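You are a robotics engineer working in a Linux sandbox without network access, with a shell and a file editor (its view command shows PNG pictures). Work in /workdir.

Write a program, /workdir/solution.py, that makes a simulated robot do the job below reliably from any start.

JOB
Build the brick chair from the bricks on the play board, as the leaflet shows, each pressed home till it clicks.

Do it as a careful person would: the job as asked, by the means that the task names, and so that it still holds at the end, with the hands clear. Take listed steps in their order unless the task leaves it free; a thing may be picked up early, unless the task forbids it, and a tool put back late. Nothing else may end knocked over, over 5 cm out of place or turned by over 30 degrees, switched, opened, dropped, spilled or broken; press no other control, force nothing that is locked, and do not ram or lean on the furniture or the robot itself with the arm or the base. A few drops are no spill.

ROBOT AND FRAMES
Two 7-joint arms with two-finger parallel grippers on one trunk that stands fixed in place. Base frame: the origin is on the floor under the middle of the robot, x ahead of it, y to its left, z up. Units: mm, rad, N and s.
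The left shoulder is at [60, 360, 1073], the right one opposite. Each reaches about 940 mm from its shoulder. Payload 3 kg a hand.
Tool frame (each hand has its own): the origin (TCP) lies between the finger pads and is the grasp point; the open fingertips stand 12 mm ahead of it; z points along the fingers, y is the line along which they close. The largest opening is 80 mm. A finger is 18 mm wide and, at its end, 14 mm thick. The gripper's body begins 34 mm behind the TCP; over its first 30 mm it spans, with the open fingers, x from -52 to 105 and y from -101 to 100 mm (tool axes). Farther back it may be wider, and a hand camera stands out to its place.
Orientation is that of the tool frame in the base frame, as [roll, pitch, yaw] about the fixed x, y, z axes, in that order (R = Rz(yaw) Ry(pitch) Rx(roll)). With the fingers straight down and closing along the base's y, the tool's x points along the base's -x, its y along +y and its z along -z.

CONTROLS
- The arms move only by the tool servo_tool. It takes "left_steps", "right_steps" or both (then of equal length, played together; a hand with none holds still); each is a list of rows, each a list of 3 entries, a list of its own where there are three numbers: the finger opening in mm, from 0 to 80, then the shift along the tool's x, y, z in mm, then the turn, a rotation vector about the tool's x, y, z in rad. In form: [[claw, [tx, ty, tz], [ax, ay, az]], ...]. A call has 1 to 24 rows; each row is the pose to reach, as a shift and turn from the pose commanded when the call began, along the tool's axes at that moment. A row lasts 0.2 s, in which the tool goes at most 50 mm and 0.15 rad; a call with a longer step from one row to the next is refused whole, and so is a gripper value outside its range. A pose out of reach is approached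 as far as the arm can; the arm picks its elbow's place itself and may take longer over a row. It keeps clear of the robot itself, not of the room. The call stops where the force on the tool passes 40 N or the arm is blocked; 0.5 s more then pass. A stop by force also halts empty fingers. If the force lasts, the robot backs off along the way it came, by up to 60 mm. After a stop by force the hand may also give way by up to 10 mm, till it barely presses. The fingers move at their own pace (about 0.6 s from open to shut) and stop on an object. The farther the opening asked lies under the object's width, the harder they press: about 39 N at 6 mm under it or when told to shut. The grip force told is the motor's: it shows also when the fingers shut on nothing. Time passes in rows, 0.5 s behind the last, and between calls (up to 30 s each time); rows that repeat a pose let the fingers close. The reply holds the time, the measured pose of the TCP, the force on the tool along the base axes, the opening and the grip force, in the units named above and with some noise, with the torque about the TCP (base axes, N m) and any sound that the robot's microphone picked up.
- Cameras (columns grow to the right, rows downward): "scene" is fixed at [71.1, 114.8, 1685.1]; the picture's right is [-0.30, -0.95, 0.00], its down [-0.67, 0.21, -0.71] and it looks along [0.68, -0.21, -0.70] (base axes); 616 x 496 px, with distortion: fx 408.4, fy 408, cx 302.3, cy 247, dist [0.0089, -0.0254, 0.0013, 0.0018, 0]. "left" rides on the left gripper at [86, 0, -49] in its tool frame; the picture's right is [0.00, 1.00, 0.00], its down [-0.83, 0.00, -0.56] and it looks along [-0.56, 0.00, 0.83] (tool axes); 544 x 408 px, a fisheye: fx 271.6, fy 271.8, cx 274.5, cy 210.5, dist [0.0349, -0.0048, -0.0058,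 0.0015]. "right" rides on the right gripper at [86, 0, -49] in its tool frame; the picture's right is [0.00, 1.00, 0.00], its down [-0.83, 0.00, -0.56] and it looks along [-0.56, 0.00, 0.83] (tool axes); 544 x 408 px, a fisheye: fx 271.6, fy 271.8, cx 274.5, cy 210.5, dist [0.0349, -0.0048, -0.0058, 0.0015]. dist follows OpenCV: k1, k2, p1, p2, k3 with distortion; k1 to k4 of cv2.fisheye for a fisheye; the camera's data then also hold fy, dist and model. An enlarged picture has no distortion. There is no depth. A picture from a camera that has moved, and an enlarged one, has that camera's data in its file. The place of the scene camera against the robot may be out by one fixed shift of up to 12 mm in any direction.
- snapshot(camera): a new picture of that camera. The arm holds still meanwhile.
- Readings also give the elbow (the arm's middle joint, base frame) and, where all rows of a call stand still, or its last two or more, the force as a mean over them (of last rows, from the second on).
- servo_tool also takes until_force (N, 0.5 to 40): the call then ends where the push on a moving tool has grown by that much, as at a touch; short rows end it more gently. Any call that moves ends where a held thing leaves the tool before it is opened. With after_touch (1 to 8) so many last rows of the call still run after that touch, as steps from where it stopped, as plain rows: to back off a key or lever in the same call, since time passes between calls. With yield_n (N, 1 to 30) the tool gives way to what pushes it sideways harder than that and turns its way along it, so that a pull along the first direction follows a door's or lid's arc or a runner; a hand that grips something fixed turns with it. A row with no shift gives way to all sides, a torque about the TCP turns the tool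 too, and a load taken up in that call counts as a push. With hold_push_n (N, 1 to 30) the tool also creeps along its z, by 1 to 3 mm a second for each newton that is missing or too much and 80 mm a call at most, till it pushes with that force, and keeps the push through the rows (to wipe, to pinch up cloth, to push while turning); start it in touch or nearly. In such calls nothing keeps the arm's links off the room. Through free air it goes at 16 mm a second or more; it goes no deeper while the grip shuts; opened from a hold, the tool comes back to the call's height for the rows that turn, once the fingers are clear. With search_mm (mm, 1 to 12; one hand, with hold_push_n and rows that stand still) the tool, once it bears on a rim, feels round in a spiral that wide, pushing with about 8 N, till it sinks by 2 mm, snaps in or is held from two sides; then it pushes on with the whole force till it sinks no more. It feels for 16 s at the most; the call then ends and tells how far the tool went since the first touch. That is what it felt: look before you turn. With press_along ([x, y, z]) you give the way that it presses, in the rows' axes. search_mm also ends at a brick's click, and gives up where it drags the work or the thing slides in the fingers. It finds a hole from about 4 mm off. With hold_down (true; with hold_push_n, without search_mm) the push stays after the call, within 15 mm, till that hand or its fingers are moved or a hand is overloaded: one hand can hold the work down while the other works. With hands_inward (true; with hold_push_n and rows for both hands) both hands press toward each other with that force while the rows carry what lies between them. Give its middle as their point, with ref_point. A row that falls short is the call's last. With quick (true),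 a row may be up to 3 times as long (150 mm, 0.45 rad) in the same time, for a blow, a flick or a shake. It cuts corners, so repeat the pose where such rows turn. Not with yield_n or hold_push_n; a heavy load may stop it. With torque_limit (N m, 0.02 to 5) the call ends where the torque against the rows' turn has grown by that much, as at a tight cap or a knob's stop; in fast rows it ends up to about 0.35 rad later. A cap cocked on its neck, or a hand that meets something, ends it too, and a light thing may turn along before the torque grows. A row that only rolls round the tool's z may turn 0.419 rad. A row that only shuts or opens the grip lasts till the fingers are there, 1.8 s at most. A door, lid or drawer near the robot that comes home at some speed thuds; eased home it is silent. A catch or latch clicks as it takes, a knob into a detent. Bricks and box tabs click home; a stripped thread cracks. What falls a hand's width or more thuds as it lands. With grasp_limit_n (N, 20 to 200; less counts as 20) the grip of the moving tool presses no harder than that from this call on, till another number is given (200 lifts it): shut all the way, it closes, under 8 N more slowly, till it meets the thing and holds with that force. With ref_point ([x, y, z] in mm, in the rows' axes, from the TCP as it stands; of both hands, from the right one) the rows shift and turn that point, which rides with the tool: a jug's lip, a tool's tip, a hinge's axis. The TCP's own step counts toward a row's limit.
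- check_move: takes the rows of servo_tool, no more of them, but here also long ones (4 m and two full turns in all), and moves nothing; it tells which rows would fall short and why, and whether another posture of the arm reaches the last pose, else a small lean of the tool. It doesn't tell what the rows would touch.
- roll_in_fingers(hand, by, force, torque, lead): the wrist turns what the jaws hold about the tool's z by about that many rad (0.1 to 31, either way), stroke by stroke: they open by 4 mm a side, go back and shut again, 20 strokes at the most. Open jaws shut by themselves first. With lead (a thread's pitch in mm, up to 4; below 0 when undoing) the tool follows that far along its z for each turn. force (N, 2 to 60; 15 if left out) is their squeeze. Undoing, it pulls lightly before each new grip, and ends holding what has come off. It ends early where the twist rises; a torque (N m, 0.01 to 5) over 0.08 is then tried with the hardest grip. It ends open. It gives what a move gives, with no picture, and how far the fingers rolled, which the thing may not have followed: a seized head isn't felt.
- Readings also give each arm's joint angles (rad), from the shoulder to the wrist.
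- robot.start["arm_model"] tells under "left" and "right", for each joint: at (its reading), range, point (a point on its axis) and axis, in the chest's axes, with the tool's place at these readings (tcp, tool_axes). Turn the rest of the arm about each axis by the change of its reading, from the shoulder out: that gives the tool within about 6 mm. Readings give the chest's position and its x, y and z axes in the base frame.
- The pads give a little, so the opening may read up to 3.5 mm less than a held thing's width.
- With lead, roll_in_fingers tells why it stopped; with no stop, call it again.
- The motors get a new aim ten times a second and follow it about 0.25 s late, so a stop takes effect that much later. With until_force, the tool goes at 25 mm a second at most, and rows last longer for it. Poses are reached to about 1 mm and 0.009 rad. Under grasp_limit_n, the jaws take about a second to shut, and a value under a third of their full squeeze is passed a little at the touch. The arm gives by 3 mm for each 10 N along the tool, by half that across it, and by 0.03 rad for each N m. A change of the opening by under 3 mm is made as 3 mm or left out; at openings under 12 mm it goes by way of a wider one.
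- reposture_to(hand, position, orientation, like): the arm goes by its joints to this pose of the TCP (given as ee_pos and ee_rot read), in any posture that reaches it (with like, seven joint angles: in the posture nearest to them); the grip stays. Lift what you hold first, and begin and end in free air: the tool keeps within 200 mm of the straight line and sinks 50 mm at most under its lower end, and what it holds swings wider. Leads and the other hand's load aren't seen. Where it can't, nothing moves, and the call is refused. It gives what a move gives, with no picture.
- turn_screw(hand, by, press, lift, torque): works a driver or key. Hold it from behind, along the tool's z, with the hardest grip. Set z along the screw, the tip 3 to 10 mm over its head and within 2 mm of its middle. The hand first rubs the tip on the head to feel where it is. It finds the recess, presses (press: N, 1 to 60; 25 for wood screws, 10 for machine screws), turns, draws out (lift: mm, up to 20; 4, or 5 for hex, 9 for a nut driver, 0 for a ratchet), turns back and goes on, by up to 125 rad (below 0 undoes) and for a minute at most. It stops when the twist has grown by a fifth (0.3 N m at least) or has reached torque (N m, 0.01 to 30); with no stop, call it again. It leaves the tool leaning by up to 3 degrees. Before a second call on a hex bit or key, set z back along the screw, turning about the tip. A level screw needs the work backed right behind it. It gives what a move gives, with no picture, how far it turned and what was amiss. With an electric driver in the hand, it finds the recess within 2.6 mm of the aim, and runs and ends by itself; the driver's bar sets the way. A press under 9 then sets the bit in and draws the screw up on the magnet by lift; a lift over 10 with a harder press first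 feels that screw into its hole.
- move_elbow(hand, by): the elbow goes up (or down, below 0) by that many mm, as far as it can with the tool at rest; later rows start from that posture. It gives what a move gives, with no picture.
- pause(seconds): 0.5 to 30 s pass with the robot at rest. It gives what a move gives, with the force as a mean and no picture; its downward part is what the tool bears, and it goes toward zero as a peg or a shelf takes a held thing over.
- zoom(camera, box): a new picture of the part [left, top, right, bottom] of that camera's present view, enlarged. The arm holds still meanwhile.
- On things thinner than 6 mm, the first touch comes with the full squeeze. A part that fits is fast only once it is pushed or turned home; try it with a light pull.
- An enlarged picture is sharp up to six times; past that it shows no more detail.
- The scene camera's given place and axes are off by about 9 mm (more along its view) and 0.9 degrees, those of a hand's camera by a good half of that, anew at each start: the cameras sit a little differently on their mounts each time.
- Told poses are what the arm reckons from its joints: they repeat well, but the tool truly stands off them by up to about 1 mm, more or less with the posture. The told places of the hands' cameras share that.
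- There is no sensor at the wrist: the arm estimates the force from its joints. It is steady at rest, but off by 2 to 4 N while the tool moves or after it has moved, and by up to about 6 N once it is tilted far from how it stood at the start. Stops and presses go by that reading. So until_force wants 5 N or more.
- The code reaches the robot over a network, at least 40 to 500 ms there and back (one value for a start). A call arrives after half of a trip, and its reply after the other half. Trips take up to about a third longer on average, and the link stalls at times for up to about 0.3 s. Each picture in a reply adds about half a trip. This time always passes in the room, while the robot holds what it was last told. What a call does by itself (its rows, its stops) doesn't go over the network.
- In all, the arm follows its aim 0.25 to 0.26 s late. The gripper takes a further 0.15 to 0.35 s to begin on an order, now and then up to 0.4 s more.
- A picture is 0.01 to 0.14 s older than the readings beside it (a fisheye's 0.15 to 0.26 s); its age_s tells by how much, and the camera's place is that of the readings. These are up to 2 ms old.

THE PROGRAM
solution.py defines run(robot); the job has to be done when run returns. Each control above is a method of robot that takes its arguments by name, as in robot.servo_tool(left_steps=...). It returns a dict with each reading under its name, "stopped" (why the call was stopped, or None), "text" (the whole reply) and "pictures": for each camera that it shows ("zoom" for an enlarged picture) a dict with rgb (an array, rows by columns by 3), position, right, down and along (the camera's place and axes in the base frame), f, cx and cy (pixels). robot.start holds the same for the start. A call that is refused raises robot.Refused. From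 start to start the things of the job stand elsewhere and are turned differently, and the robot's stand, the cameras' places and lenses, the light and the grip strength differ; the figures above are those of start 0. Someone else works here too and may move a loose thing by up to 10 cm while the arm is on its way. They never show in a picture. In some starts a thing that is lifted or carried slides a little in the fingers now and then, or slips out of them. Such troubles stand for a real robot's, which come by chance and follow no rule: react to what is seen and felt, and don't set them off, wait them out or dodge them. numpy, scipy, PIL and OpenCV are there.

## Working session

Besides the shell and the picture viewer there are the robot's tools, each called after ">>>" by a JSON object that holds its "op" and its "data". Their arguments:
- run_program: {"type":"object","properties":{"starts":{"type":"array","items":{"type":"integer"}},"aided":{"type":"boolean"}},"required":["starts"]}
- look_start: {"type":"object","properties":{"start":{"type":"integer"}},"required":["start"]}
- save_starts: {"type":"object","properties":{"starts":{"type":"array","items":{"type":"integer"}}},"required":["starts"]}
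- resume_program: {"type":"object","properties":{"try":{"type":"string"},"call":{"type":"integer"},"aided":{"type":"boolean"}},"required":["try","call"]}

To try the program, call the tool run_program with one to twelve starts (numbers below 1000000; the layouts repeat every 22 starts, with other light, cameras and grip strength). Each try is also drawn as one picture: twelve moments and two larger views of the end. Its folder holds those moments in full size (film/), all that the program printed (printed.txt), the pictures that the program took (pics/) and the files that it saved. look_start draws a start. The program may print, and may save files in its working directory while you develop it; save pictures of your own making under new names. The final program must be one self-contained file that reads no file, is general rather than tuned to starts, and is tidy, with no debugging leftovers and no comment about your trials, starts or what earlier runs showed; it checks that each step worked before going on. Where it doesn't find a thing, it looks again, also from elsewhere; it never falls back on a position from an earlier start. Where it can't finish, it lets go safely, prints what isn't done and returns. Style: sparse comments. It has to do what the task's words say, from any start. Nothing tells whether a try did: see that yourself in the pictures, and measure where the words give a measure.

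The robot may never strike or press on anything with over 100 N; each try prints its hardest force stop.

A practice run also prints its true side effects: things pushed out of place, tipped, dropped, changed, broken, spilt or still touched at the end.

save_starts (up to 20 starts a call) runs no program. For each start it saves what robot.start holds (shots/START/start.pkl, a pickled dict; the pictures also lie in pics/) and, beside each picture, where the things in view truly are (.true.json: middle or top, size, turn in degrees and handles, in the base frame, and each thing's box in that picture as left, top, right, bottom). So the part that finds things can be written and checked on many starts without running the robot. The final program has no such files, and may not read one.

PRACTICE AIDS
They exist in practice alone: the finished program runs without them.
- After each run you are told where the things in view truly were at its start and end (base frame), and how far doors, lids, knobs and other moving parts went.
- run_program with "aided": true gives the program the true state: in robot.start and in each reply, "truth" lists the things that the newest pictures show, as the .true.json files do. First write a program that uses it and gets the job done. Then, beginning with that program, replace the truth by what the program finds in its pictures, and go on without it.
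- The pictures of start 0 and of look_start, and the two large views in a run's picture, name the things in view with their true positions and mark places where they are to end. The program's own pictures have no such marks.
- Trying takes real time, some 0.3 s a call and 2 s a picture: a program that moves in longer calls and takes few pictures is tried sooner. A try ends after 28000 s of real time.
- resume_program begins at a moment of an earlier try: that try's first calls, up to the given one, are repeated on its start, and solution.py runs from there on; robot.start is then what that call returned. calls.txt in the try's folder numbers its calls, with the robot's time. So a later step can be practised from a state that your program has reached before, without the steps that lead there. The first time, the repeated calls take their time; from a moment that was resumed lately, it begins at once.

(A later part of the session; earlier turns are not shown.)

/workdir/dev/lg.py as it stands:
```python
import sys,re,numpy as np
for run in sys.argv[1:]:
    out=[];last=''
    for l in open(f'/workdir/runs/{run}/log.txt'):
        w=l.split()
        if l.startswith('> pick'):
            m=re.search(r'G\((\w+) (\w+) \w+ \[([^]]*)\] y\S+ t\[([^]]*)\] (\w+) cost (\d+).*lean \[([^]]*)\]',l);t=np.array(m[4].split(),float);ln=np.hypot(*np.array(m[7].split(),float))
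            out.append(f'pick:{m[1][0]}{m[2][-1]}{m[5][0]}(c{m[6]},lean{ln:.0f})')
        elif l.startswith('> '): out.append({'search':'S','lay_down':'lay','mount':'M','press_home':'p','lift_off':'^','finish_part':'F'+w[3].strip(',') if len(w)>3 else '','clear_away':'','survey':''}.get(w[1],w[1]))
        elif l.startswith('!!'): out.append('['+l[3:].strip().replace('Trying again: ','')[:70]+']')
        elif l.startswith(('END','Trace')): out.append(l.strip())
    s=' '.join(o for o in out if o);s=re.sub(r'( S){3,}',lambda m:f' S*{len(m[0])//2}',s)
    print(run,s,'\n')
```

>>> {"op": "run_program", "data": {"starts": [63,66,100,101,102,103,104,105,106,107,108,109], "aided": true}}

```text
start 63: the program crashed; ended at 2208 s after 1801 calls; force stops 0; side effects: brick chair is still touched; picture: runs/019_start63/film.png
truly, at the start (base frame, mm): green base plate middle [907.0, -64.0, 794.0], turned 164.0 degrees; brown two-by-two brick middle [623.0, -54.0, 801.0], turned -148.0 degrees; brown two-by-two brick middle [810.0, 95.0, 801.0], turned 17.0 degrees; brown two-by-two brick middle [627.0, 190.0, 792.0], turned -43.0 degrees; brown two-by-two brick middle [815.0, -234.0, 801.0], turned -108.0 degrees; yellow two-by-eight brick middle [867.0, -324.0, 798.0], turned -152.0 degrees; yellow two-by-eight brick middle [749.0, -7.0, 801.0], turned 133.0 degrees; red two-by-six building plate middle [651.0, 89.0, 794.0], turned 136.0 degrees; red two-by-six building plate middle [742.0, 85.0, 794.0], turned 129.0 degrees; yellow two-by-two brick middle [627.0, 32.0, 801.0], turned -53.0 degrees; yellow two-by-two brick middle [682.0, -76.0, 801.0], turned 148.0 degrees; orange two-by-six building plate middle [528.0, -29.0, 794.0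], turned -46.0 degrees; yellow two-by-two brick middle [740.0, 161.0, 801.0], turned -142.0 degrees; yellow two-by-two brick middle [735.0, -245.0, 801.0], turned -34.0 degrees; orange two-by-six brick middle [641.0, -166.0, 801.0], turned 143.0 degrees; tennis ball middle [780.0, 264.0, 813.0], turned -42.0 degrees
truly, at the end (base frame, mm): green base plate middle [716.0, -124.0, 794.0], turned 167.0 degrees; brown two-by-two brick middle [768.0, -185.0, 818.0], turned -103.0 degrees; brown two-by-two brick middle [813.0, 96.0, 801.0], turned 17.0 degrees; brown two-by-two brick middle [627.0, 190.0, 792.0], turned -43.0 degrees; brown two-by-two brick middle [751.0, -115.0, 807.0], turned -103.0 degrees; yellow two-by-eight brick middle [871.0, -323.0, 798.0], turned -152.0 degrees; yellow two-by-eight brick middle [724.0, 6.0, 801.0], turned -180.0 degrees; red two-by-six building plate middle [654.0, 90.0, 794.0], turned 136.0 degrees; red two-by-six building plate middle [745.0, 86.0, 794.0], turned 129.0 degrees; yellow two-by-two brick middle [630.0, 33.0, 801.0], turned -53.0 degrees; yellow two-by-two brick middle [567.0, 35.0, 801.0], turned 180.0 degrees; orange two-by-six building plate middle [531.0, -28.0, 794.0], turned -45.0 degrees; yellow two-by-two brick middle [743.0, 161.0, 801.0], turned -142.0 degrees; yellow two-by-two brick middle [738.0, -245.0, 801.0], turned -34.0 degrees; orange two-by-six brick middle [727.0, -38.0, 801.0], turned 174.0 degrees; play board middle [760.0, -63.0, 784.0], turned -45.0 degrees
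truly, parts that move: scale tare button slides from 0 (shut) to 2 (open) mm: -0 at the start, -0 to -0 on the way, -0 at the end
Trying again: the brown 2x2 brick is no longer between the fingers
guard

start 66: the program ran to its end; ended at 1238 s after 893 calls; force stops 0; side effects: none; picture: runs/019_start66/film.png
truly, at the start (base frame, mm): green base plate middle [532.0, -51.0, 794.0], turned -27.0 degrees; brown two-by-two brick middle [658.0, -1.0, 801.0], turned -9.0 degrees; brown two-by-two brick middle [772.0, -174.0, 801.0], turned 124.0 degrees; brown two-by-two brick middle [648.0, 223.0, 801.0], turned 158.0 degrees; brown two-by-two brick middle [724.0, 178.0, 801.0], turned 64.0 degrees; yellow two-by-eight brick middle [844.0, -139.0, 801.0], turned 160.0 degrees; yellow two-by-eight brick middle [653.0, 87.0, 801.0], turned 133.0 degrees; red two-by-six building plate middle [556.0, 183.0, 794.0], turned 136.0 degrees; red two-by-six building plate middle [683.0, 136.0, 794.0], turned -42.0 degrees; yellow two-by-two brick middle [723.0, -76.0, 801.0], turned 82.0 degrees; yellow two-by-two brick middle [560.0, 330.0, 792.0], turned 141.0 degrees; orange two-by-six building plate middle [432.0, 65.0, 794.0], turned -45.0 degrees; yellow two-by-two brick middle [627.0, -203.0, 796.0], turned -116.0 degrees; yellow two-by-two brick middle [682.0, -129.0, 801.0], turned 79.0 degrees; orange two-by-six brick middle [448.0, 129.0, 801.0], turned -31.0 degrees; tennis ball middle [664.0, 378.0, 813.0], turned -45.0 degrees
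truly, at the end (base frame, mm): green base plate middle [574.0, 5.0, 794.0], turned -26.0 degrees; brown two-by-two brick middle [581.0, -52.0, 807.0], turned -26.0 degrees; brown two-by-two brick middle [524.0, -24.0, 807.0], turned 154.0 degrees; brown two-by-two brick middle [566.0, 63.0, 807.0], turned -26.0 degrees; brown two-by-two brick middle [624.0, 35.0, 807.0], turned -116.0 degrees; yellow two-by-eight brick middle [545.0, 19.0, 826.0], turned -116.0 degrees; yellow two-by-eight brick middle [603.0, -8.0, 826.0], turned 64.0 degrees; red two-by-six building plate middle [574.0, 6.0, 839.0], turned 154.0 degrees; red two-by-six building plate middle [595.0, 49.0, 839.0], turned -26.0 degrees; yellow two-by-two brick middle [581.0, -52.0, 846.0], turned 64.0 degrees; yellow two-by-two brick middle [582.0, -52.0, 871.0], turned -26.0 degrees; orange two-by-six building plate middle [553.0, -38.0, 858.0], turned -26.0 degrees; yellow two-by-two brick middle [524.0, -24.0, 871.0], turned -116.0 degrees; yellow two-by-two brick middle [524.0, -24.0, 845.0], turned -26.0 degrees; orange two-by-six brick middle [553.0, -38.0, 890.0], turned -26.0 degrees; charging stand middle [459.0, 601.0, 826.0], turned -45.0 degrees
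truly, parts that move: storage box left latch turns from 0 (shut) to 120 (open) degrees: -0 at the start, -0 to -0 on the way, -0 at the end
Trying again: the yellow 2x2 brick is no longer between the fingers
The chair is built.

start 100: the program ran to its end; ended at 1340 s after 1087 calls; force stops 0; side effects: none; picture: runs/019_start100/film.png
truly, at the start (base frame, mm): green base plate middle [611.0, -65.0, 794.0], turned -153.0 degrees; brown two-by-two brick middle [548.0, 216.0, 801.0], turned -143.0 degrees; brown two-by-two brick middle [565.0, 78.0, 801.0], turned 7.0 degrees; brown two-by-two brick middle [553.0, 304.0, 796.0], turned 123.0 degrees; brown two-by-two brick middle [887.0, 83.0, 801.0], turned -28.0 degrees; yellow two-by-eight brick middle [838.0, -23.0, 801.0], turned 134.0 degrees; yellow two-by-eight brick middle [690.0, 40.0, 801.0], turned -48.0 degrees; red two-by-six building plate middle [616.0, 239.0, 794.0], turned -66.0 degrees; red two-by-six building plate middle [669.0, 310.0, 794.0], turned -33.0 degrees; yellow two-by-two brick middle [842.0, -129.0, 801.0], turned 65.0 degrees; yellow two-by-two brick middle [438.0, 87.0, 801.0], turned -87.0 degrees; orange two-by-six building plate middle [766.0, 199.0, 794.0], turned -135.0 degrees; yellow two-by-two brick middle [645.0, 147.0, 801.0], turned -125.0 degrees; yellow two-by-two brick middle [748.0, -56.0, 801.0], turned -104.0 degrees; orange two-by-six brick middle [506.0, 138.0, 801.0], turned -46.0 degrees; tennis ball middle [709.0, 383.0, 813.0], turned -39.0 degrees
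truly, at the end (base frame, mm): green base plate middle [652.0, -7.0, 794.0], turned -153.0 degrees; brown two-by-two brick middle [645.0, -64.0, 807.0], turned -153.0 degrees; brown two-by-two brick middle [702.0, -35.0, 807.0], turned 27.0 degrees; brown two-by-two brick middle [659.0, 51.0, 807.0], turned 117.0 degrees; brown two-by-two brick middle [602.0, 21.0, 807.0], turned 27.0 degrees; yellow two-by-eight brick middle [623.0, -21.0, 826.0], turned 117.0 degrees; yellow two-by-eight brick middle [680.0, 8.0, 826.0], turned -63.0 degrees; red two-by-six building plate middle [652.0, -7.0, 839.0], turned -153.0 degrees; red two-by-six building plate middle [630.0, 36.0, 839.0], turned -153.0 degrees; yellow two-by-two brick middle [645.0, -64.0, 871.0], turned 27.0 degrees; yellow two-by-two brick middle [645.0, -64.0, 846.0], turned -63.0 degrees; orange two-by-six building plate middle [674.0, -50.0, 858.0], turned -153.0 degrees; yellow two-by-two brick middle [702.0, -35.0, 871.0], turned -63.0 degrees; yellow two-by-two brick middle [702.0, -35.0, 846.0], turned -153.0 degrees; orange two-by-six brick middle [674.0, -50.0, 890.0], turned -153.0 degrees; charging stand middle [495.0, 636.0, 826.0], turned -45.0 degrees
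truly, parts that move: storage box left latch turns from 0 (shut) to 120 (open) degrees: -0 at the start, -0 to -0 on the way, -0 at the end
Trying again: the red 2x6 plate is no longer between the fingers
Trying again: the orange 2x6 brick is no longer between the fingers
The chair is built.

start 101: the program ran to its end; ended at 824 s after 740 calls; force stops 1, the hardest at 40 N; side effects: none; picture: runs/019_start101/film.png
truly, at the start (base frame, mm): green base plate middle [624.0, -148.0, 794.0], turned 133.0 degrees; brown two-by-two brick middle [714.0, 174.0, 801.0], turned -154.0 degrees; brown two-by-two brick middle [824.0, -163.0, 801.0], turned 9.0 degrees; brown two-by-two brick middle [655.0, 288.0, 792.0], turned -76.0 degrees; brown two-by-two brick middle [865.0, -202.0, 801.0], turned 156.0 degrees; yellow two-by-eight brick middle [794.0, -293.0, 801.0], turned 41.0 degrees; yellow two-by-eight brick middle [622.0, 105.0, 801.0], turned -46.0 degrees; red two-by-six building plate middle [448.0, -21.0, 790.0], turned 128.0 degrees; red two-by-six building plate middle [755.0, 83.0, 794.0], turned 131.0 degrees; yellow two-by-two brick middle [683.0, -255.0, 792.0], turned 148.0 degrees; yellow two-by-two brick middle [692.0, -31.0, 801.0], turned -150.0 degrees; orange two-by-six building plate middle [579.0, -68.0, 794.0], turned 48.0 degrees; yellow two-by-two brick middle [751.0, -226.0, 801.0], turned -66.0 degrees; yellow two-by-two brick middle [802.0, 113.0, 801.0], turned 161.0 degrees; orange two-by-six brick middle [480.0, 59.0, 801.0], turned -52.0 degrees; play board middle [729.0, -35.0, 784.0], turned -44.0 degrees
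truly, at the end (base frame, mm): green base plate middle [735.0, -142.0, 794.0], turned 131.0 degrees; brown two-by-two brick middle [793.0, -134.0, 807.0], turned 131.0 degrees; brown two-by-two brick middle [721.0, -197.0, 807.0], turned 41.0 degrees; brown two-by-two brick middle [750.0, -86.0, 807.0], turned -139.0 degrees; brown two-by-two brick middle [678.0, -149.0, 807.0], turned 41.0 degrees; yellow two-by-eight brick middle [757.0, -166.0, 826.0], turned 41.0 degrees; yellow two-by-eight brick middle [714.0, -118.0, 826.0], turned -139.0 degrees; red two-by-six building plate middle [736.0, -142.0, 839.0], turned 131.0 degrees; red two-by-six building plate middle [772.0, -110.0, 839.0], turned 131.0 degrees; yellow two-by-two brick middle [678.0, -149.0, 846.0], turned 131.0 degrees; yellow two-by-two brick middle [721.0, -197.0, 871.0], turned 131.0 degrees; orange two-by-six building plate middle [700.0, -173.0, 858.0], turned 131.0 degrees; yellow two-by-two brick middle [721.0, -197.0, 846.0], turned -139.0 degrees; yellow two-by-two brick middle [678.0, -149.0, 871.0], turned 131.0 degrees; orange two-by-six brick middle [700.0, -173.0, 890.0], turned -49.0 degrees; charging stand middle [530.0, 531.0, 826.0], turned -45.0 degrees
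truly, parts that move: storage box left latch turns from 0 (shut) to 120 (open) degrees: -0 at the start, -0 to -0 on the way, -0 at the end
Trying again: the fingers did not get round the yellow 2x8 brick
Trying again: the fingers did not get round the red 2x6 plate
The chair is built.

start 102: the program ran to its end; ended at 881 s after 638 calls; force stops 0; side effects: none; picture: runs/019_start102/film.png
truly, at the start (base frame, mm): green base plate middle [671.0, -42.0, 794.0], turned -44.0 degrees; brown two-by-two brick middle [606.0, 121.0, 801.0], turned 139.0 degrees; brown two-by-two brick middle [732.0, -199.0, 801.0], turned 131.0 degrees; brown two-by-two brick middle [612.0, 267.0, 800.0], turned 6.0 degrees; brown two-by-two brick middle [729.0, 111.0, 801.0], turned 41.0 degrees; yellow two-by-eight brick middle [864.0, -183.0, 801.0], turned 40.0 degrees; yellow two-by-eight brick middle [628.0, 45.0, 801.0], turned 33.0 degrees; red two-by-six building plate middle [628.0, 178.0, 794.0], turned 137.0 degrees; red two-by-six building plate middle [696.0, 203.0, 794.0], turned -19.0 degrees; yellow two-by-two brick middle [520.0, 127.0, 801.0], turned 156.0 degrees; yellow two-by-two brick middle [560.0, 83.0, 801.0], turned -173.0 degrees; orange two-by-six building plate middle [467.0, 39.0, 793.0], turned -76.0 degrees; yellow two-by-two brick middle [785.0, 249.0, 792.0], turned 164.0 degrees; yellow two-by-two brick middle [814.0, 44.0, 801.0], turned 90.0 degrees; orange two-by-six brick middle [821.0, 139.0, 801.0], turned 38.0 degrees; tennis ball middle [747.0, 366.0, 813.0], turned -55.0 degrees
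truly, at the end (base frame, mm): green base plate middle [678.0, -45.0, 794.0], turned -44.0 degrees; brown two-by-two brick middle [622.0, -57.0, 807.0], turned 136.0 degrees; brown two-by-two brick middle [668.0, -101.0, 807.0], turned 136.0 degrees; brown two-by-two brick middle [688.0, 12.0, 807.0], turned 46.0 degrees; brown two-by-two brick middle [735.0, -32.0, 807.0], turned 46.0 degrees; yellow two-by-eight brick middle [655.0, -22.0, 826.0], turned 46.0 degrees; yellow two-by-eight brick middle [702.0, -67.0, 826.0], turned 46.0 degrees; red two-by-six building plate middle [712.0, -10.0, 839.0], turned 136.0 degrees; red two-by-six building plate middle [679.0, -45.0, 839.0], turned -44.0 degrees; yellow two-by-two brick middle [622.0, -57.0, 846.0], turned 136.0 degrees; yellow two-by-two brick middle [668.0, -101.0, 846.0], turned 136.0 degrees; orange two-by-six building plate middle [645.0, -79.0, 858.0], turned -44.0 degrees; yellow two-by-two brick middle [669.0, -101.0, 871.0], turned 46.0 degrees; yellow two-by-two brick middle [622.0, -57.0, 871.0], turned -134.0 degrees; orange two-by-six brick middle [645.0, -79.0, 890.0], turned 136.0 degrees; charging stand middle [530.0, 601.0, 826.0], turned -45.0 degrees
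truly, parts that move: storage box left latch turns from 0 (shut) to 120 (open) degrees: -0 at the start, -0 to -0 on the way, -0 at the end
Trying again: the brown 2x2 brick is not where it was seen
The chair is built.

start 103: the program ran to its end; ended at 926 s after 830 calls; force stops 0; side effects: none; picture: runs/019_start103/film.png
truly, at the start (base frame, mm): green base plate middle [641.0, 76.0, 794.0], turned -92.0 degrees; brown two-by-two brick middle [636.0, 352.0, 801.0], turned 131.0 degrees; brown two-by-two brick middle [816.0, 215.0, 801.0], turned 74.0 degrees; brown two-by-two brick middle [523.0, 285.0, 797.0], turned -135.0 degrees; brown two-by-two brick middle [815.0, -41.0, 801.0], turned 25.0 degrees; yellow two-by-eight brick middle [864.0, 22.0, 801.0], turned 133.0 degrees; yellow two-by-eight brick middle [713.0, 170.0, 801.0], turned 133.0 degrees; red two-by-six building plate middle [466.0, 146.0, 794.0], turned -73.0 degrees; red two-by-six building plate middle [775.0, 314.0, 791.0], turned 136.0 degrees; yellow two-by-two brick middle [697.0, -122.0, 797.0], turned 104.0 degrees; yellow two-by-two brick middle [628.0, 253.0, 801.0], turned -25.0 degrees; orange two-by-six building plate middle [687.0, -48.0, 794.0], turned -136.0 degrees; yellow two-by-two brick middle [884.0, 86.0, 801.0], turned -118.0 degrees; yellow two-by-two brick middle [757.0, -93.0, 801.0], turned -144.0 degrees; orange two-by-six brick middle [534.0, 187.0, 801.0], turned -46.0 degrees; tennis ball middle [737.0, 477.0, 813.0], turned -35.0 degrees
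truly, at the end (base frame, mm): green base plate middle [650.0, 69.0, 794.0], turned -93.0 degrees; brown two-by-two brick middle [696.0, 34.0, 807.0], turned 87.0 degrees; brown two-by-two brick middle [700.0, 98.0, 807.0], turned -3.0 degrees; brown two-by-two brick middle [604.0, 103.0, 807.0], turned 177.0 degrees; brown two-by-two brick middle [600.0, 39.0, 807.0], turned 87.0 degrees; yellow two-by-eight brick middle [648.0, 37.0, 826.0], turned 177.0 degrees; yellow two-by-eight brick middle [652.0, 100.0, 826.0], turned 177.0 degrees; red two-by-six building plate middle [602.0, 71.0, 839.0], turned -93.0 degrees; red two-by-six building plate middle [650.0, 68.0, 839.0], turned 87.0 degrees; yellow two-by-two brick middle [700.0, 98.0, 871.0], turned 87.0 degrees; yellow two-by-two brick middle [700.0, 98.0, 846.0], turned -3.0 degrees; orange two-by-six building plate middle [698.0, 66.0, 858.0], turned 87.0 degrees; yellow two-by-two brick middle [696.0, 34.0, 871.0], turned 87.0 degrees; yellow two-by-two brick middle [696.0, 34.0, 846.0], turned -93.0 degrees; orange two-by-six brick middle [698.0, 66.0, 890.0], turned -93.0 degrees
Trying again: the yellow 2x8 brick is no longer between the fingers
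Trying again: the yellow 2x2 brick is no longer between the fingers
Trying again: the orange 2x6 plate lies less handy than it seemed
The chair is built.

start 104: the program ran to its end; ended at 1017 s after 862 calls; force stops 0; side effects: none; picture: runs/019_start104/film.png
truly, at the start (base frame, mm): green base plate middle [655.0, -21.0, 794.0], turned -44.0 degrees; brown two-by-two brick middle [742.0, 250.0, 801.0], turned 113.0 degrees; brown two-by-two brick middle [813.0, -174.0, 801.0], turned -91.0 degrees; brown two-by-two brick middle [648.0, 93.0, 801.0], turned -86.0 degrees; brown two-by-two brick middle [748.0, -231.0, 798.0], turned 15.0 degrees; yellow two-by-eight brick middle [865.0, -40.0, 801.0], turned 134.0 degrees; yellow two-by-eight brick middle [712.0, 105.0, 801.0], turned 134.0 degrees; red two-by-six building plate middle [652.0, 231.0, 794.0], turned 111.0 degrees; red two-by-six building plate middle [817.0, 179.0, 794.0], turned 174.0 degrees; yellow two-by-two brick middle [889.0, -154.0, 798.0], turned -16.0 degrees; yellow two-by-two brick middle [448.0, 149.0, 797.0], turned -2.0 degrees; orange two-by-six building plate middle [468.0, 66.0, 794.0], turned 16.0 degrees; yellow two-by-two brick middle [640.0, 342.0, 797.0], turned 46.0 degrees; yellow two-by-two brick middle [831.0, -111.0, 801.0], turned 27.0 degrees; orange two-by-six brick middle [532.0, 119.0, 801.0], turned -45.0 degrees; tennis ball middle [717.0, 380.0, 813.0], turned -25.0 degrees
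truly, at the end (base frame, mm): green base plate middle [670.0, -21.0, 794.0], turned -46.0 degrees; brown two-by-two brick middle [682.0, 35.0, 807.0], turned 134.0 degrees; brown two-by-two brick middle [613.0, -31.0, 807.0], turned -136.0 degrees; brown two-by-two brick middle [657.0, -78.0, 807.0], turned -136.0 degrees; brown two-by-two brick middle [727.0, -11.0, 807.0], turned 44.0 degrees; yellow two-by-eight brick middle [692.0, -45.0, 826.0], turned -136.0 degrees; yellow two-by-eight brick middle [648.0, 2.0, 826.0], turned 44.0 degrees; red two-by-six building plate middle [670.0, -21.0, 839.0], turned 134.0 degrees; red two-by-six building plate middle [705.0, 12.0, 839.0], turned 134.0 degrees; yellow two-by-two brick middle [657.0, -78.0, 846.0], turned -46.0 degrees; yellow two-by-two brick middle [657.0, -78.0, 871.0], turned -46.0 degrees; orange two-by-six building plate middle [635.0, -55.0, 858.0], turned 134.0 degrees; yellow two-by-two brick middle [613.0, -31.0, 871.0], turned -46.0 degrees; yellow two-by-two brick middle [613.0, -31.0, 845.0], turned 44.0 degrees; orange two-by-six brick middle [635.0, -55.0, 890.0], turned -46.0 degrees; charging stand middle [530.0, 601.0, 826.0], turned -45.0 degrees
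truly, parts that move: storage box left latch turns from 0 (shut) to 120 (open) degrees: -0 at the start, -0 to -0 on the way, -0 at the end
Trying again: the brown 2x2 brick is no longer between the fingers
The chair is built.

start 105: the program ran to its end; ended at 857 s after 814 calls; force stops 1, the hardest at 40 N; side effects: none; picture: runs/019_start105/film.png
truly, at the start (base frame, mm): green base plate middle [579.0, -25.0, 794.0], turned -48.0 degrees; brown two-by-two brick middle [600.0, 330.0, 801.0], turned 41.0 degrees; brown two-by-two brick middle [604.0, -121.0, 801.0], turned -22.0 degrees; brown two-by-two brick middle [371.0, 56.0, 792.0], turned 144.0 degrees; brown two-by-two brick middle [658.0, 39.0, 801.0], turned 66.0 degrees; yellow two-by-eight brick middle [786.0, -56.0, 801.0], turned 131.0 degrees; yellow two-by-eight brick middle [751.0, 161.0, 801.0], turned -114.0 degrees; red two-by-six building plate middle [486.0, 227.0, 794.0], turned -71.0 degrees; red two-by-six building plate middle [674.0, 235.0, 794.0], turned -135.0 degrees; yellow two-by-two brick middle [753.0, -106.0, 801.0], turned -154.0 degrees; yellow two-by-two brick middle [563.0, 103.0, 801.0], turned -135.0 degrees; orange two-by-six building plate middle [420.0, 84.0, 794.0], turned -48.0 degrees; yellow two-by-two brick middle [721.0, -195.0, 801.0], turned 136.0 degrees; yellow two-by-two brick middle [786.0, -162.0, 801.0], turned 1.0 degrees; orange two-by-six brick middle [463.0, 122.0, 801.0], turned -49.0 degrees; tennis ball middle [701.0, 370.0, 813.0], turned -53.0 degrees
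truly, at the end (base frame, mm): green base plate middle [589.0, -36.0, 794.0], turned -47.0 degrees; brown two-by-two brick middle [602.0, 20.0, 807.0], turned -47.0 degrees; brown two-by-two brick middle [646.0, -27.0, 807.0], turned -47.0 degrees; brown two-by-two brick middle [532.0, -45.0, 807.0], turned 133.0 degrees; brown two-by-two brick middle [575.0, -92.0, 807.0], turned 43.0 degrees; yellow two-by-eight brick middle [567.0, -13.0, 826.0], turned 43.0 degrees; yellow two-by-eight brick middle [611.0, -60.0, 826.0], turned 43.0 degrees; red two-by-six building plate middle [589.0, -36.0, 839.0], turned -47.0 degrees; red two-by-six building plate middle [624.0, -4.0, 839.0], turned 133.0 degrees; yellow two-by-two brick middle [532.0, -45.0, 846.0], turned -137.0 degrees; yellow two-by-two brick middle [575.0, -92.0, 846.0], turned 133.0 degrees; orange two-by-six building plate middle [554.0, -69.0, 858.0], turned -47.0 degrees; yellow two-by-two brick middle [575.0, -92.0, 871.0], turned 133.0 degrees; yellow two-by-two brick middle [532.0, -45.0, 871.0], turned -47.0 degrees; orange two-by-six brick middle [554.0, -69.0, 891.0], turned -47.0 degrees
truly, parts that move: storage box left latch turns from 0 (shut) to 120 (open) degrees: -0 at the start, -0 to -0 on the way, -0 at the end
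Trying again: the yellow 2x8 brick is no longer between the fingers
The chair is built.

start 106: the program ran to its end; ended at 1043 s after 867 calls; force stops 0; side effects: none; picture: runs/019_start106/film.png
truly, at the start (base frame, mm): green base plate middle [664.0, 74.0, 794.0], turned 142.0 degrees; brown two-by-two brick middle [422.0, 182.0, 801.0], turned -52.0 degrees; brown two-by-two brick middle [774.0, -32.0, 801.0], turned -83.0 degrees; brown two-by-two brick middle [767.0, 199.0, 801.0], turned 75.0 degrees; brown two-by-two brick middle [846.0, -49.0, 801.0], turned -16.0 degrees; yellow two-by-eight brick middle [900.0, 133.0, 801.0], turned -116.0 degrees; yellow two-by-eight brick middle [696.0, 178.0, 801.0], turned 136.0 degrees; red two-by-six building plate middle [619.0, 326.0, 794.0], turned 35.0 degrees; red two-by-six building plate middle [726.0, 292.0, 794.0], turned -131.0 degrees; yellow two-by-two brick middle [653.0, -59.0, 801.0], turned 166.0 degrees; yellow two-by-two brick middle [579.0, 235.0, 801.0], turned -149.0 degrees; orange two-by-six building plate middle [471.0, 116.0, 794.0], turned 72.0 degrees; yellow two-by-two brick middle [877.0, 9.0, 801.0], turned -10.0 degrees; yellow two-by-two brick middle [787.0, -105.0, 801.0], turned -131.0 degrees; orange two-by-six brick middle [516.0, 189.0, 801.0], turned -44.0 degrees; tennis ball middle [730.0, 430.0, 813.0], turned -57.0 degrees
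truly, at the end (base frame, mm): green base plate middle [685.0, 69.0, 794.0], turned 143.0 degrees; brown two-by-two brick middle [631.0, 50.0, 807.0], turned -36.0 degrees; brown two-by-two brick middle [739.0, 89.0, 807.0], turned -127.0 degrees; brown two-by-two brick middle [682.0, 12.0, 807.0], turned 53.0 degrees; brown two-by-two brick middle [688.0, 127.0, 807.0], turned -126.0 degrees; yellow two-by-eight brick middle [659.0, 88.0, 826.0], turned -127.0 degrees; yellow two-by-eight brick middle [711.0, 50.0, 826.0], turned 53.0 degrees; red two-by-six building plate middle [713.0, 108.0, 839.0], turned 143.0 degrees; red two-by-six building plate middle [685.0, 69.0, 839.0], turned -37.0 degrees; yellow two-by-two brick middle [682.0, 11.0, 871.0], turned 143.0 degrees; yellow two-by-two brick middle [682.0, 11.0, 845.0], turned 143.0 degrees; orange two-by-six building plate middle [656.0, 31.0, 858.0], turned 143.0 degrees; yellow two-by-two brick middle [631.0, 50.0, 871.0], turned -127.0 degrees; yellow two-by-two brick middle [631.0, 50.0, 846.0], turned -127.0 degrees; orange two-by-six brick middle [656.0, 30.0, 890.0], turned -37.0 degrees
truly, parts that move: storage box left latch turns from 0 (shut) to 120 (open) degrees: -0 at the start, -0 to -0 on the way, -0 at the end
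Trying again: the yellow 2x2 brick lies less handy than it seemed
Trying again: the yellow 2x2 brick is no longer between the fingers
The chair is built.

start 107: the program ran to its end; ended at 933 s after 846 calls; force stops 0; side effects: none; picture: runs/019_start107/film.png
truly, at the start (base frame, mm): green base plate middle [907.0, -64.0, 794.0], turned 164.0 degrees; brown two-by-two brick middle [623.0, -54.0, 801.0], turned -148.0 degrees; brown two-by-two brick middle [810.0, 95.0, 801.0], turned 17.0 degrees; brown two-by-two brick middle [627.0, 190.0, 792.0], turned -43.0 degrees; brown two-by-two brick middle [815.0, -234.0, 801.0], turned -108.0 degrees; yellow two-by-eight brick middle [867.0, -324.0, 798.0], turned -152.0 degrees; yellow two-by-eight brick middle [749.0, -7.0, 801.0], turned 133.0 degrees; red two-by-six building plate middle [651.0, 89.0, 794.0], turned 136.0 degrees; red two-by-six building plate middle [742.0, 85.0, 794.0], turned 129.0 degrees; yellow two-by-two brick middle [627.0, 32.0, 801.0], turned -53.0 degrees; yellow two-by-two brick middle [682.0, -76.0, 801.0], turned 148.0 degrees; orange two-by-six building plate middle [528.0, -29.0, 794.0], turned -46.0 degrees; yellow two-by-two brick middle [740.0, 161.0, 801.0], turned -142.0 degrees; yellow two-by-two brick middle [735.0, -245.0, 801.0], turned -34.0 degrees; orange two-by-six brick middle [641.0, -166.0, 801.0], turned 143.0 degrees; charging stand middle [566.0, 495.0, 826.0], turned -45.0 degrees
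truly, at the end (base frame, mm): green base plate middle [760.0, -134.0, 794.0], turned 164.0 degrees; brown two-by-two brick middle [716.0, -171.0, 807.0], turned 164.0 degrees; brown two-by-two brick middle [743.0, -79.0, 807.0], turned 74.0 degrees; brown two-by-two brick middle [805.0, -97.0, 807.0], turned -16.0 degrees; brown two-by-two brick middle [778.0, -190.0, 807.0], turned -106.0 degrees; yellow two-by-eight brick middle [730.0, -125.0, 826.0], turned -106.0 degrees; yellow two-by-eight brick middle [791.0, -143.0, 826.0], turned -106.0 degrees; red two-by-six building plate middle [760.0, -134.0, 839.0], turned -16.0 degrees; red two-by-six building plate middle [774.0, -88.0, 839.0], turned 164.0 degrees; yellow two-by-two brick middle [778.0, -189.0, 845.0], turned -17.0 degrees; yellow two-by-two brick middle [716.0, -171.0, 871.0], turned -106.0 degrees; orange two-by-six building plate middle [747.0, -180.0, 858.0], turned 164.0 degrees; yellow two-by-two brick middle [778.0, -190.0, 871.0], turned -106.0 degrees; yellow two-by-two brick middle [716.0, -171.0, 846.0], turned -16.0 degrees; orange two-by-six brick middle [747.0, -180.0, 890.0], turned -16.0 degrees; charging stand middle [566.0, 495.0, 826.0], turned -45.0 degrees
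truly, parts that move: scale tare button slides from 0 (shut) to 2 (open) mm: -0 at the start, -0 to -0 on the way, -0 at the end
Trying again: the orange 2x6 plate lies less handy than it seemed
Trying again: the fingers did not get round the orange 2x6 plate
The chair is built.

start 108: the program ran to its end; ended at 856 s after 777 calls; force stops 0; side effects: none; picture: runs/019_start108/film.png
truly, at the start (base frame, mm): green base plate middle [641.0, -152.0, 794.0], turned 54.0 degrees; brown two-by-two brick middle [580.0, 131.0, 801.0], turned 46.0 degrees; brown two-by-two brick middle [531.0, -42.0, 801.0], turned -70.0 degrees; brown two-by-two brick middle [733.0, -57.0, 801.0], turned 52.0 degrees; brown two-by-two brick middle [752.0, -132.0, 801.0], turned -140.0 degrees; yellow two-by-eight brick middle [825.0, -126.0, 801.0], turned 130.0 degrees; yellow two-by-eight brick middle [640.0, 254.0, 801.0], turned -45.0 degrees; red two-by-six building plate middle [768.0, 164.0, 792.0], turned 17.0 degrees; red two-by-six building plate middle [701.0, 101.0, 794.0], turned -37.0 degrees; yellow two-by-two brick middle [808.0, -183.0, 801.0], turned 43.0 degrees; yellow two-by-two brick middle [665.0, 25.0, 801.0], turned -68.0 degrees; orange two-by-six building plate middle [411.0, 37.0, 794.0], turned 135.0 degrees; yellow two-by-two brick middle [762.0, 9.0, 801.0], turned 116.0 degrees; yellow two-by-two brick middle [709.0, -254.0, 801.0], turned 71.0 degrees; orange two-by-six brick middle [475.0, 85.0, 801.0], turned -71.0 degrees; tennis ball middle [691.0, 304.0, 813.0], turned -48.0 degrees
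truly, at the end (base frame, mm): green base plate middle [651.0, -161.0, 794.0], turned 54.0 degrees; brown two-by-two brick middle [593.0, -159.0, 807.0], turned 54.0 degrees; brown two-by-two brick middle [630.0, -107.0, 807.0], turned -126.0 degrees; brown two-by-two brick middle [671.0, -215.0, 807.0], turned 54.0 degrees; brown two-by-two brick middle [709.0, -163.0, 807.0], turned -126.0 degrees; yellow two-by-eight brick middle [670.0, -135.0, 826.0], turned 144.0 degrees; yellow two-by-eight brick middle [632.0, -187.0, 826.0], turned 144.0 degrees; red two-by-six building plate middle [612.0, -133.0, 839.0], turned -126.0 degrees; red two-by-six building plate middle [651.0, -161.0, 839.0], turned -126.0 degrees; yellow two-by-two brick middle [671.0, -215.0, 846.0], turned -35.0 degrees; yellow two-by-two brick middle [709.0, -163.0, 846.0], turned -36.0 degrees; orange two-by-six building plate middle [690.0, -189.0, 858.0], turned 54.0 degrees; yellow two-by-two brick middle [709.0, -163.0, 871.0], turned 145.0 degrees; yellow two-by-two brick middle [671.0, -215.0, 871.0], turned -36.0 degrees; orange two-by-six brick middle [690.0, -189.0, 890.0], turned -126.0 degrees; charging stand middle [495.0, 566.0, 826.0], turned -45.0 degrees
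Trying again: the brown 2x2 brick is not where it was seen
The chair is built.

start 109: the program ran to its end; ended at 1339 s after 1224 calls; force stops 1, the hardest at 40 N; side effects: none; picture: runs/019_start109/film.png
truly, at the start (base frame, mm): green base plate middle [655.0, -167.0, 794.0], turned -45.0 degrees; brown two-by-two brick middle [785.0, 102.0, 797.0], turned -95.0 degrees; brown two-by-two brick middle [689.0, -333.0, 796.0], turned 130.0 degrees; brown two-by-two brick middle [815.0, 36.0, 801.0], turned 10.0 degrees; brown two-by-two brick middle [777.0, -363.0, 801.0], turned 32.0 degrees; yellow two-by-eight brick middle [874.0, -100.0, 801.0], turned 31.0 degrees; yellow two-by-eight brick middle [713.0, -42.0, 801.0], turned 133.0 degrees; red two-by-six building plate middle [597.0, 125.0, 794.0], turned -135.0 degrees; red two-by-six building plate middle [675.0, 88.0, 794.0], turned 26.0 degrees; yellow two-by-two brick middle [837.0, -325.0, 801.0], turned -40.0 degrees; yellow two-by-two brick middle [784.0, -29.0, 801.0], turned 141.0 degrees; orange two-by-six building plate middle [455.0, -90.0, 792.0], turned 97.0 degrees; yellow two-by-two brick middle [623.0, -61.0, 801.0], turned -16.0 degrees; yellow two-by-two brick middle [671.0, -271.0, 801.0], turned -31.0 degrees; orange two-by-six brick middle [534.0, -25.0, 801.0], turned -46.0 degrees; tennis ball middle [731.0, 226.0, 813.0], turned -39.0 degrees
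truly, at the end (base frame, mm): green base plate middle [672.0, -162.0, 794.0], turned -46.0 degrees; brown two-by-two brick middle [685.0, -105.0, 807.0], turned -136.0 degrees; brown two-by-two brick middle [616.0, -172.0, 807.0], turned 134.0 degrees; brown two-by-two brick middle [729.0, -152.0, 807.0], turned -136.0 degrees; brown two-by-two brick middle [660.0, -218.0, 807.0], turned 44.0 degrees; yellow two-by-eight brick middle [695.0, -185.0, 826.0], turned 44.0 degrees; yellow two-by-eight brick middle [650.0, -139.0, 826.0], turned 44.0 degrees; red two-by-six building plate middle [707.0, -129.0, 839.0], turned -46.0 degrees; red two-by-six building plate middle [673.0, -162.0, 839.0], turned 134.0 degrees; yellow two-by-two brick middle [616.0, -172.0, 846.0], turned -46.0 degrees; yellow two-by-two brick middle [616.0, -172.0, 871.0], turned -136.0 degrees; orange two-by-six building plate middle [638.0, -195.0, 858.0], turned 134.0 degrees; yellow two-by-two brick middle [660.0, -218.0, 871.0], turned -136.0 degrees; yellow two-by-two brick middle [660.0, -218.0, 845.0], turned -46.0 degrees; orange two-by-six brick middle [638.0, -195.0, 890.0], turned -46.0 degrees; charging stand middle [530.0, 460.0, 826.0], turned -45.0 degrees
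The chair is built.
```

```bash
cd /workdir/dev; cat /tmp/s2.txt; python3 lg.py 019_start63 019_start109 019_start100 019_start66 | cut -c1-2500
```

```text
same 0 st 1 ok 60s b128 y90 1 2 3 Lb2 (57) Lb2 (25) 4 Ly2 (38) Lo6 (0) Do6 Lo6 (0) 5 6 7 8 9 10 11 12 13 14
same 1 st 3 ok 44s b128 y90 Dg8 1 2 3 Lr6 (0) Lb2 (57) Lb2 (29) 4 Ly2 (29) Ly2 (0) Dr6 Ly8 (0) 5 6 7 8 9 10 11 12 13 14
same 2 st 5 ok 15s b90 y180 1 2 3 Lb2 (15) 4 Ly2 (103) Ly8 (0) Ly2 (15) 5 6 7 Lo6 (0) 8 9 10 11 12 13 14
same 3 st 6 ok 17s b90 y180 1 2 3 Lb2 (29) 4 Ly8 (0) Ly8 (0) Ly2 (112) Ly2 (15) 5 6 7 8 9 10 11 12 13 14
same 4 st 7 ok 57s b180 y180 1 2 Lb2 (2) 3 Lb2 (98) Lb2 (15) 4 Lo6 (0) Ly2 (116) Ly8 (0) Ly2 (66) Ly2 (34) Ly8 (0) Dr6 Lr6 (0) 5 6 7 8 Ly2 (0) 9 10 11 12 13 14
same 5 st 8 ok 15s b180 y128 1 2 3 Lb2 (98) Lb2 (29) 4 Ly2 (58) Ly2 (40) 5 6 7 8 Ly2 (0) 9 10 11 12 13 14
same 6 st 13 ok 24s b128 y128 Dg8 1 2 Lb2 (0) 3 Lb2 (63) Lb2 (29) 4 Ly2 (66) Lr6 (0) Ly2 (20) 5 6 7 8 Ly2 (0) 9 10 11 12 13 14
same 7 st 14 ok 21s b128 y180 1 2 3 Lb2 (57) Lb2 (20) 4 Ly2 (112) Ly2 (20) Ly2 (0) 5 6 7 8 9 10 11 12 13 14
same 8 st 15 ok 29s b90 y90 1 2 3 Lb2 (34) 4 Ly8 (0) Ly2 (15) Ly2 (0) Dr6 5 Lo6 (0) 6 7 8 9 10 11 12 13 14
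same 9 st 16 ok 39s b180 y128 1 2 3 Lb2 (103) Lb2 (15) 4 Ly8 (0) Dy2 Ly2 (52) Ly2 (0) 5 6 7 8 9 10 11 12 13 14
019_start63 S slide pick:y8l(c2,lean1) lay slide pick:y2r(c2,lean0) lay slide slide slide pick:b2r(c8,lean1) M p ^ p ^ p ^ p ^ p ^ p ^ p ^ p ^ p ^ p ^ lay pick:b2r(c10,lean0) M p ^ p ^ p ^ p ^ p ^ p ^ p ^ p ^ p ^ p ^ lay pick:b2r(c13,lean0) M p ^ p ^ p ^ p ^ p ^ p ^ p ^ p ^ p ^ p ^ lay slide pick:o6r(c37,lean11) lay S slide slide pick:b2r(c6,lean0) M p F1 pick:b2r(c73,lean12) lay pick:b2r(c6,lean0) M p ^ p ^ p ^ p ^ p ^ p ^ lay pick:b2r(c3,lean0) M p ^ p ^ p ^ p ^ p ^ p ^ p ^ p ^ p ^ p ^ lay pick:b2r(c0,lean0) M p ^ p ^ p ^ p ^ p ^ p ^ p ^ p ^ p ^ p ^ lay pick:b2r(c0,lean0) M p ^ p ^ p ^ [the brown 2x2 brick is no longer between the fingers] S pick:b2r(c4,lean0) M p ^ p ^ p ^ p ^ p ^ p ^ p ^ p ^ p ^ lay pick:b2r(c0,lean0) M p ^ p ^ p ^ Traceback (most recent call last): END built 2 cpu 175 wall 2993 

019_start109 S pick:b2r(c6,lean0) M p F1 pick:b2r(c6,lean17) M p ^ p ^ p ^ p ^ p ^ p ^ p F2 pick:b2r(c38,lean18) M p F3 pick:b2l(c73,lean33) lay pick:b2r(c13,lean1) M p ^ p F4 pick:y8r(c40,lean9) lay pick:y8r(c0,lean0) M p F5 pick:y8l(c16,lean0) M p ^ p ^ p ^ p ^ p ^ p ^ p ^ p ^ p ^ p F6 pick:r6r(c16,lean0) M p ^ p ^ p F7 pick:r6r(c10,lean1) M p F8 pick:y2r(c9,lean8) M p ^ p F9 pick:y2r(c24,lean17) lay pick:y2r(c10,lean1) M p F10 pick:o6r(c8,lean9) M p ^ p F11 pick:y2r(c14,lean9) M p F12 pick:y2l(c30,lean8) lay pick:y2l(c7,lean0) M p F13 pick:o6r(c17,lean0) M p F14 [The chair is built.] END built 15 cpu 107 wall 2119 

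019_start100 S slide pick:y8l(c1,lean2) lay slide pick:b2l(c0,lean0) M p ^ p F1 pick:b2l(c1,lean0) M p F2 pick:b2l(c11,lean19) M p F3 pick:b2l(c99,lean27) lay pick:b2l(c5,lean0) M p ^ p F4 pick:y8l(c38,lean9) lay pick:r6l(c32,lean26) [the red 2x6 plate is no longer between the fingers] S pick:r6l(c28,lean0) lay pick:y8l(c5,lean0) M p F5 pick:y8r(c18,lean0) M p F6 pick:r6l(c15,lean0) M p ^ p F7 pick:r6l(c16,lean0) M p F8 pick:y2r(c16,lean9) lay pick:y2r(c13,lean9) M p F9 pick:y2l(c15,lean0) M p ^ p ^ p ^ p ^ p F10 pick:o6l(c10,lean1) M p ^ p F11 pick:y2l(c10,lean8) M p ^ p F12 pick:y2r(c27,lean17) M p F13 pick:o6l(c14,lean0) M [the orange 2x6 brick is no longer between the fingers] S pick:o6l(c5,lean0) M p ^ p ^ p ^ p F14 [The chair is built.] END built 15 cpu 106 wall 1989 

019_start66 S slide pick:b2r(c11,lean0) M p F1 pick:b2r(c9,lean0) M p F2 pick:b2l(c23,lean1) M p ^ p ^ p F3 pick:b2l(c15,lean0) M p ^ p ^ p ^ p ^ p ^ p ^ p F4 pick:r6l(c23,lean1) lay pick:y8l(c17,lean1) M p F5 pick:y8r(c29,lean9) M p F6 pick:r6l(c13,lean2) M p F7 pick:r6l(c6,lean0) M p F8 pick:y2r(c15,lean0) M p F9 pick:y2r(c10,lean0) M p ^ F10 tap pick:o6l(c14,lean0) M p F11 pick:y2l(c12,lean1) M [the yellow 2x2 brick is no longer between the fingers] S pick:y2l(c10,lean0) M p ^ p F12 pick:y2r(c17,lean18) M p F13 pick:o6l(c14,lean1) M p F14 [The chair is built.] END built 15 cpu 83 wall 1798 
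```

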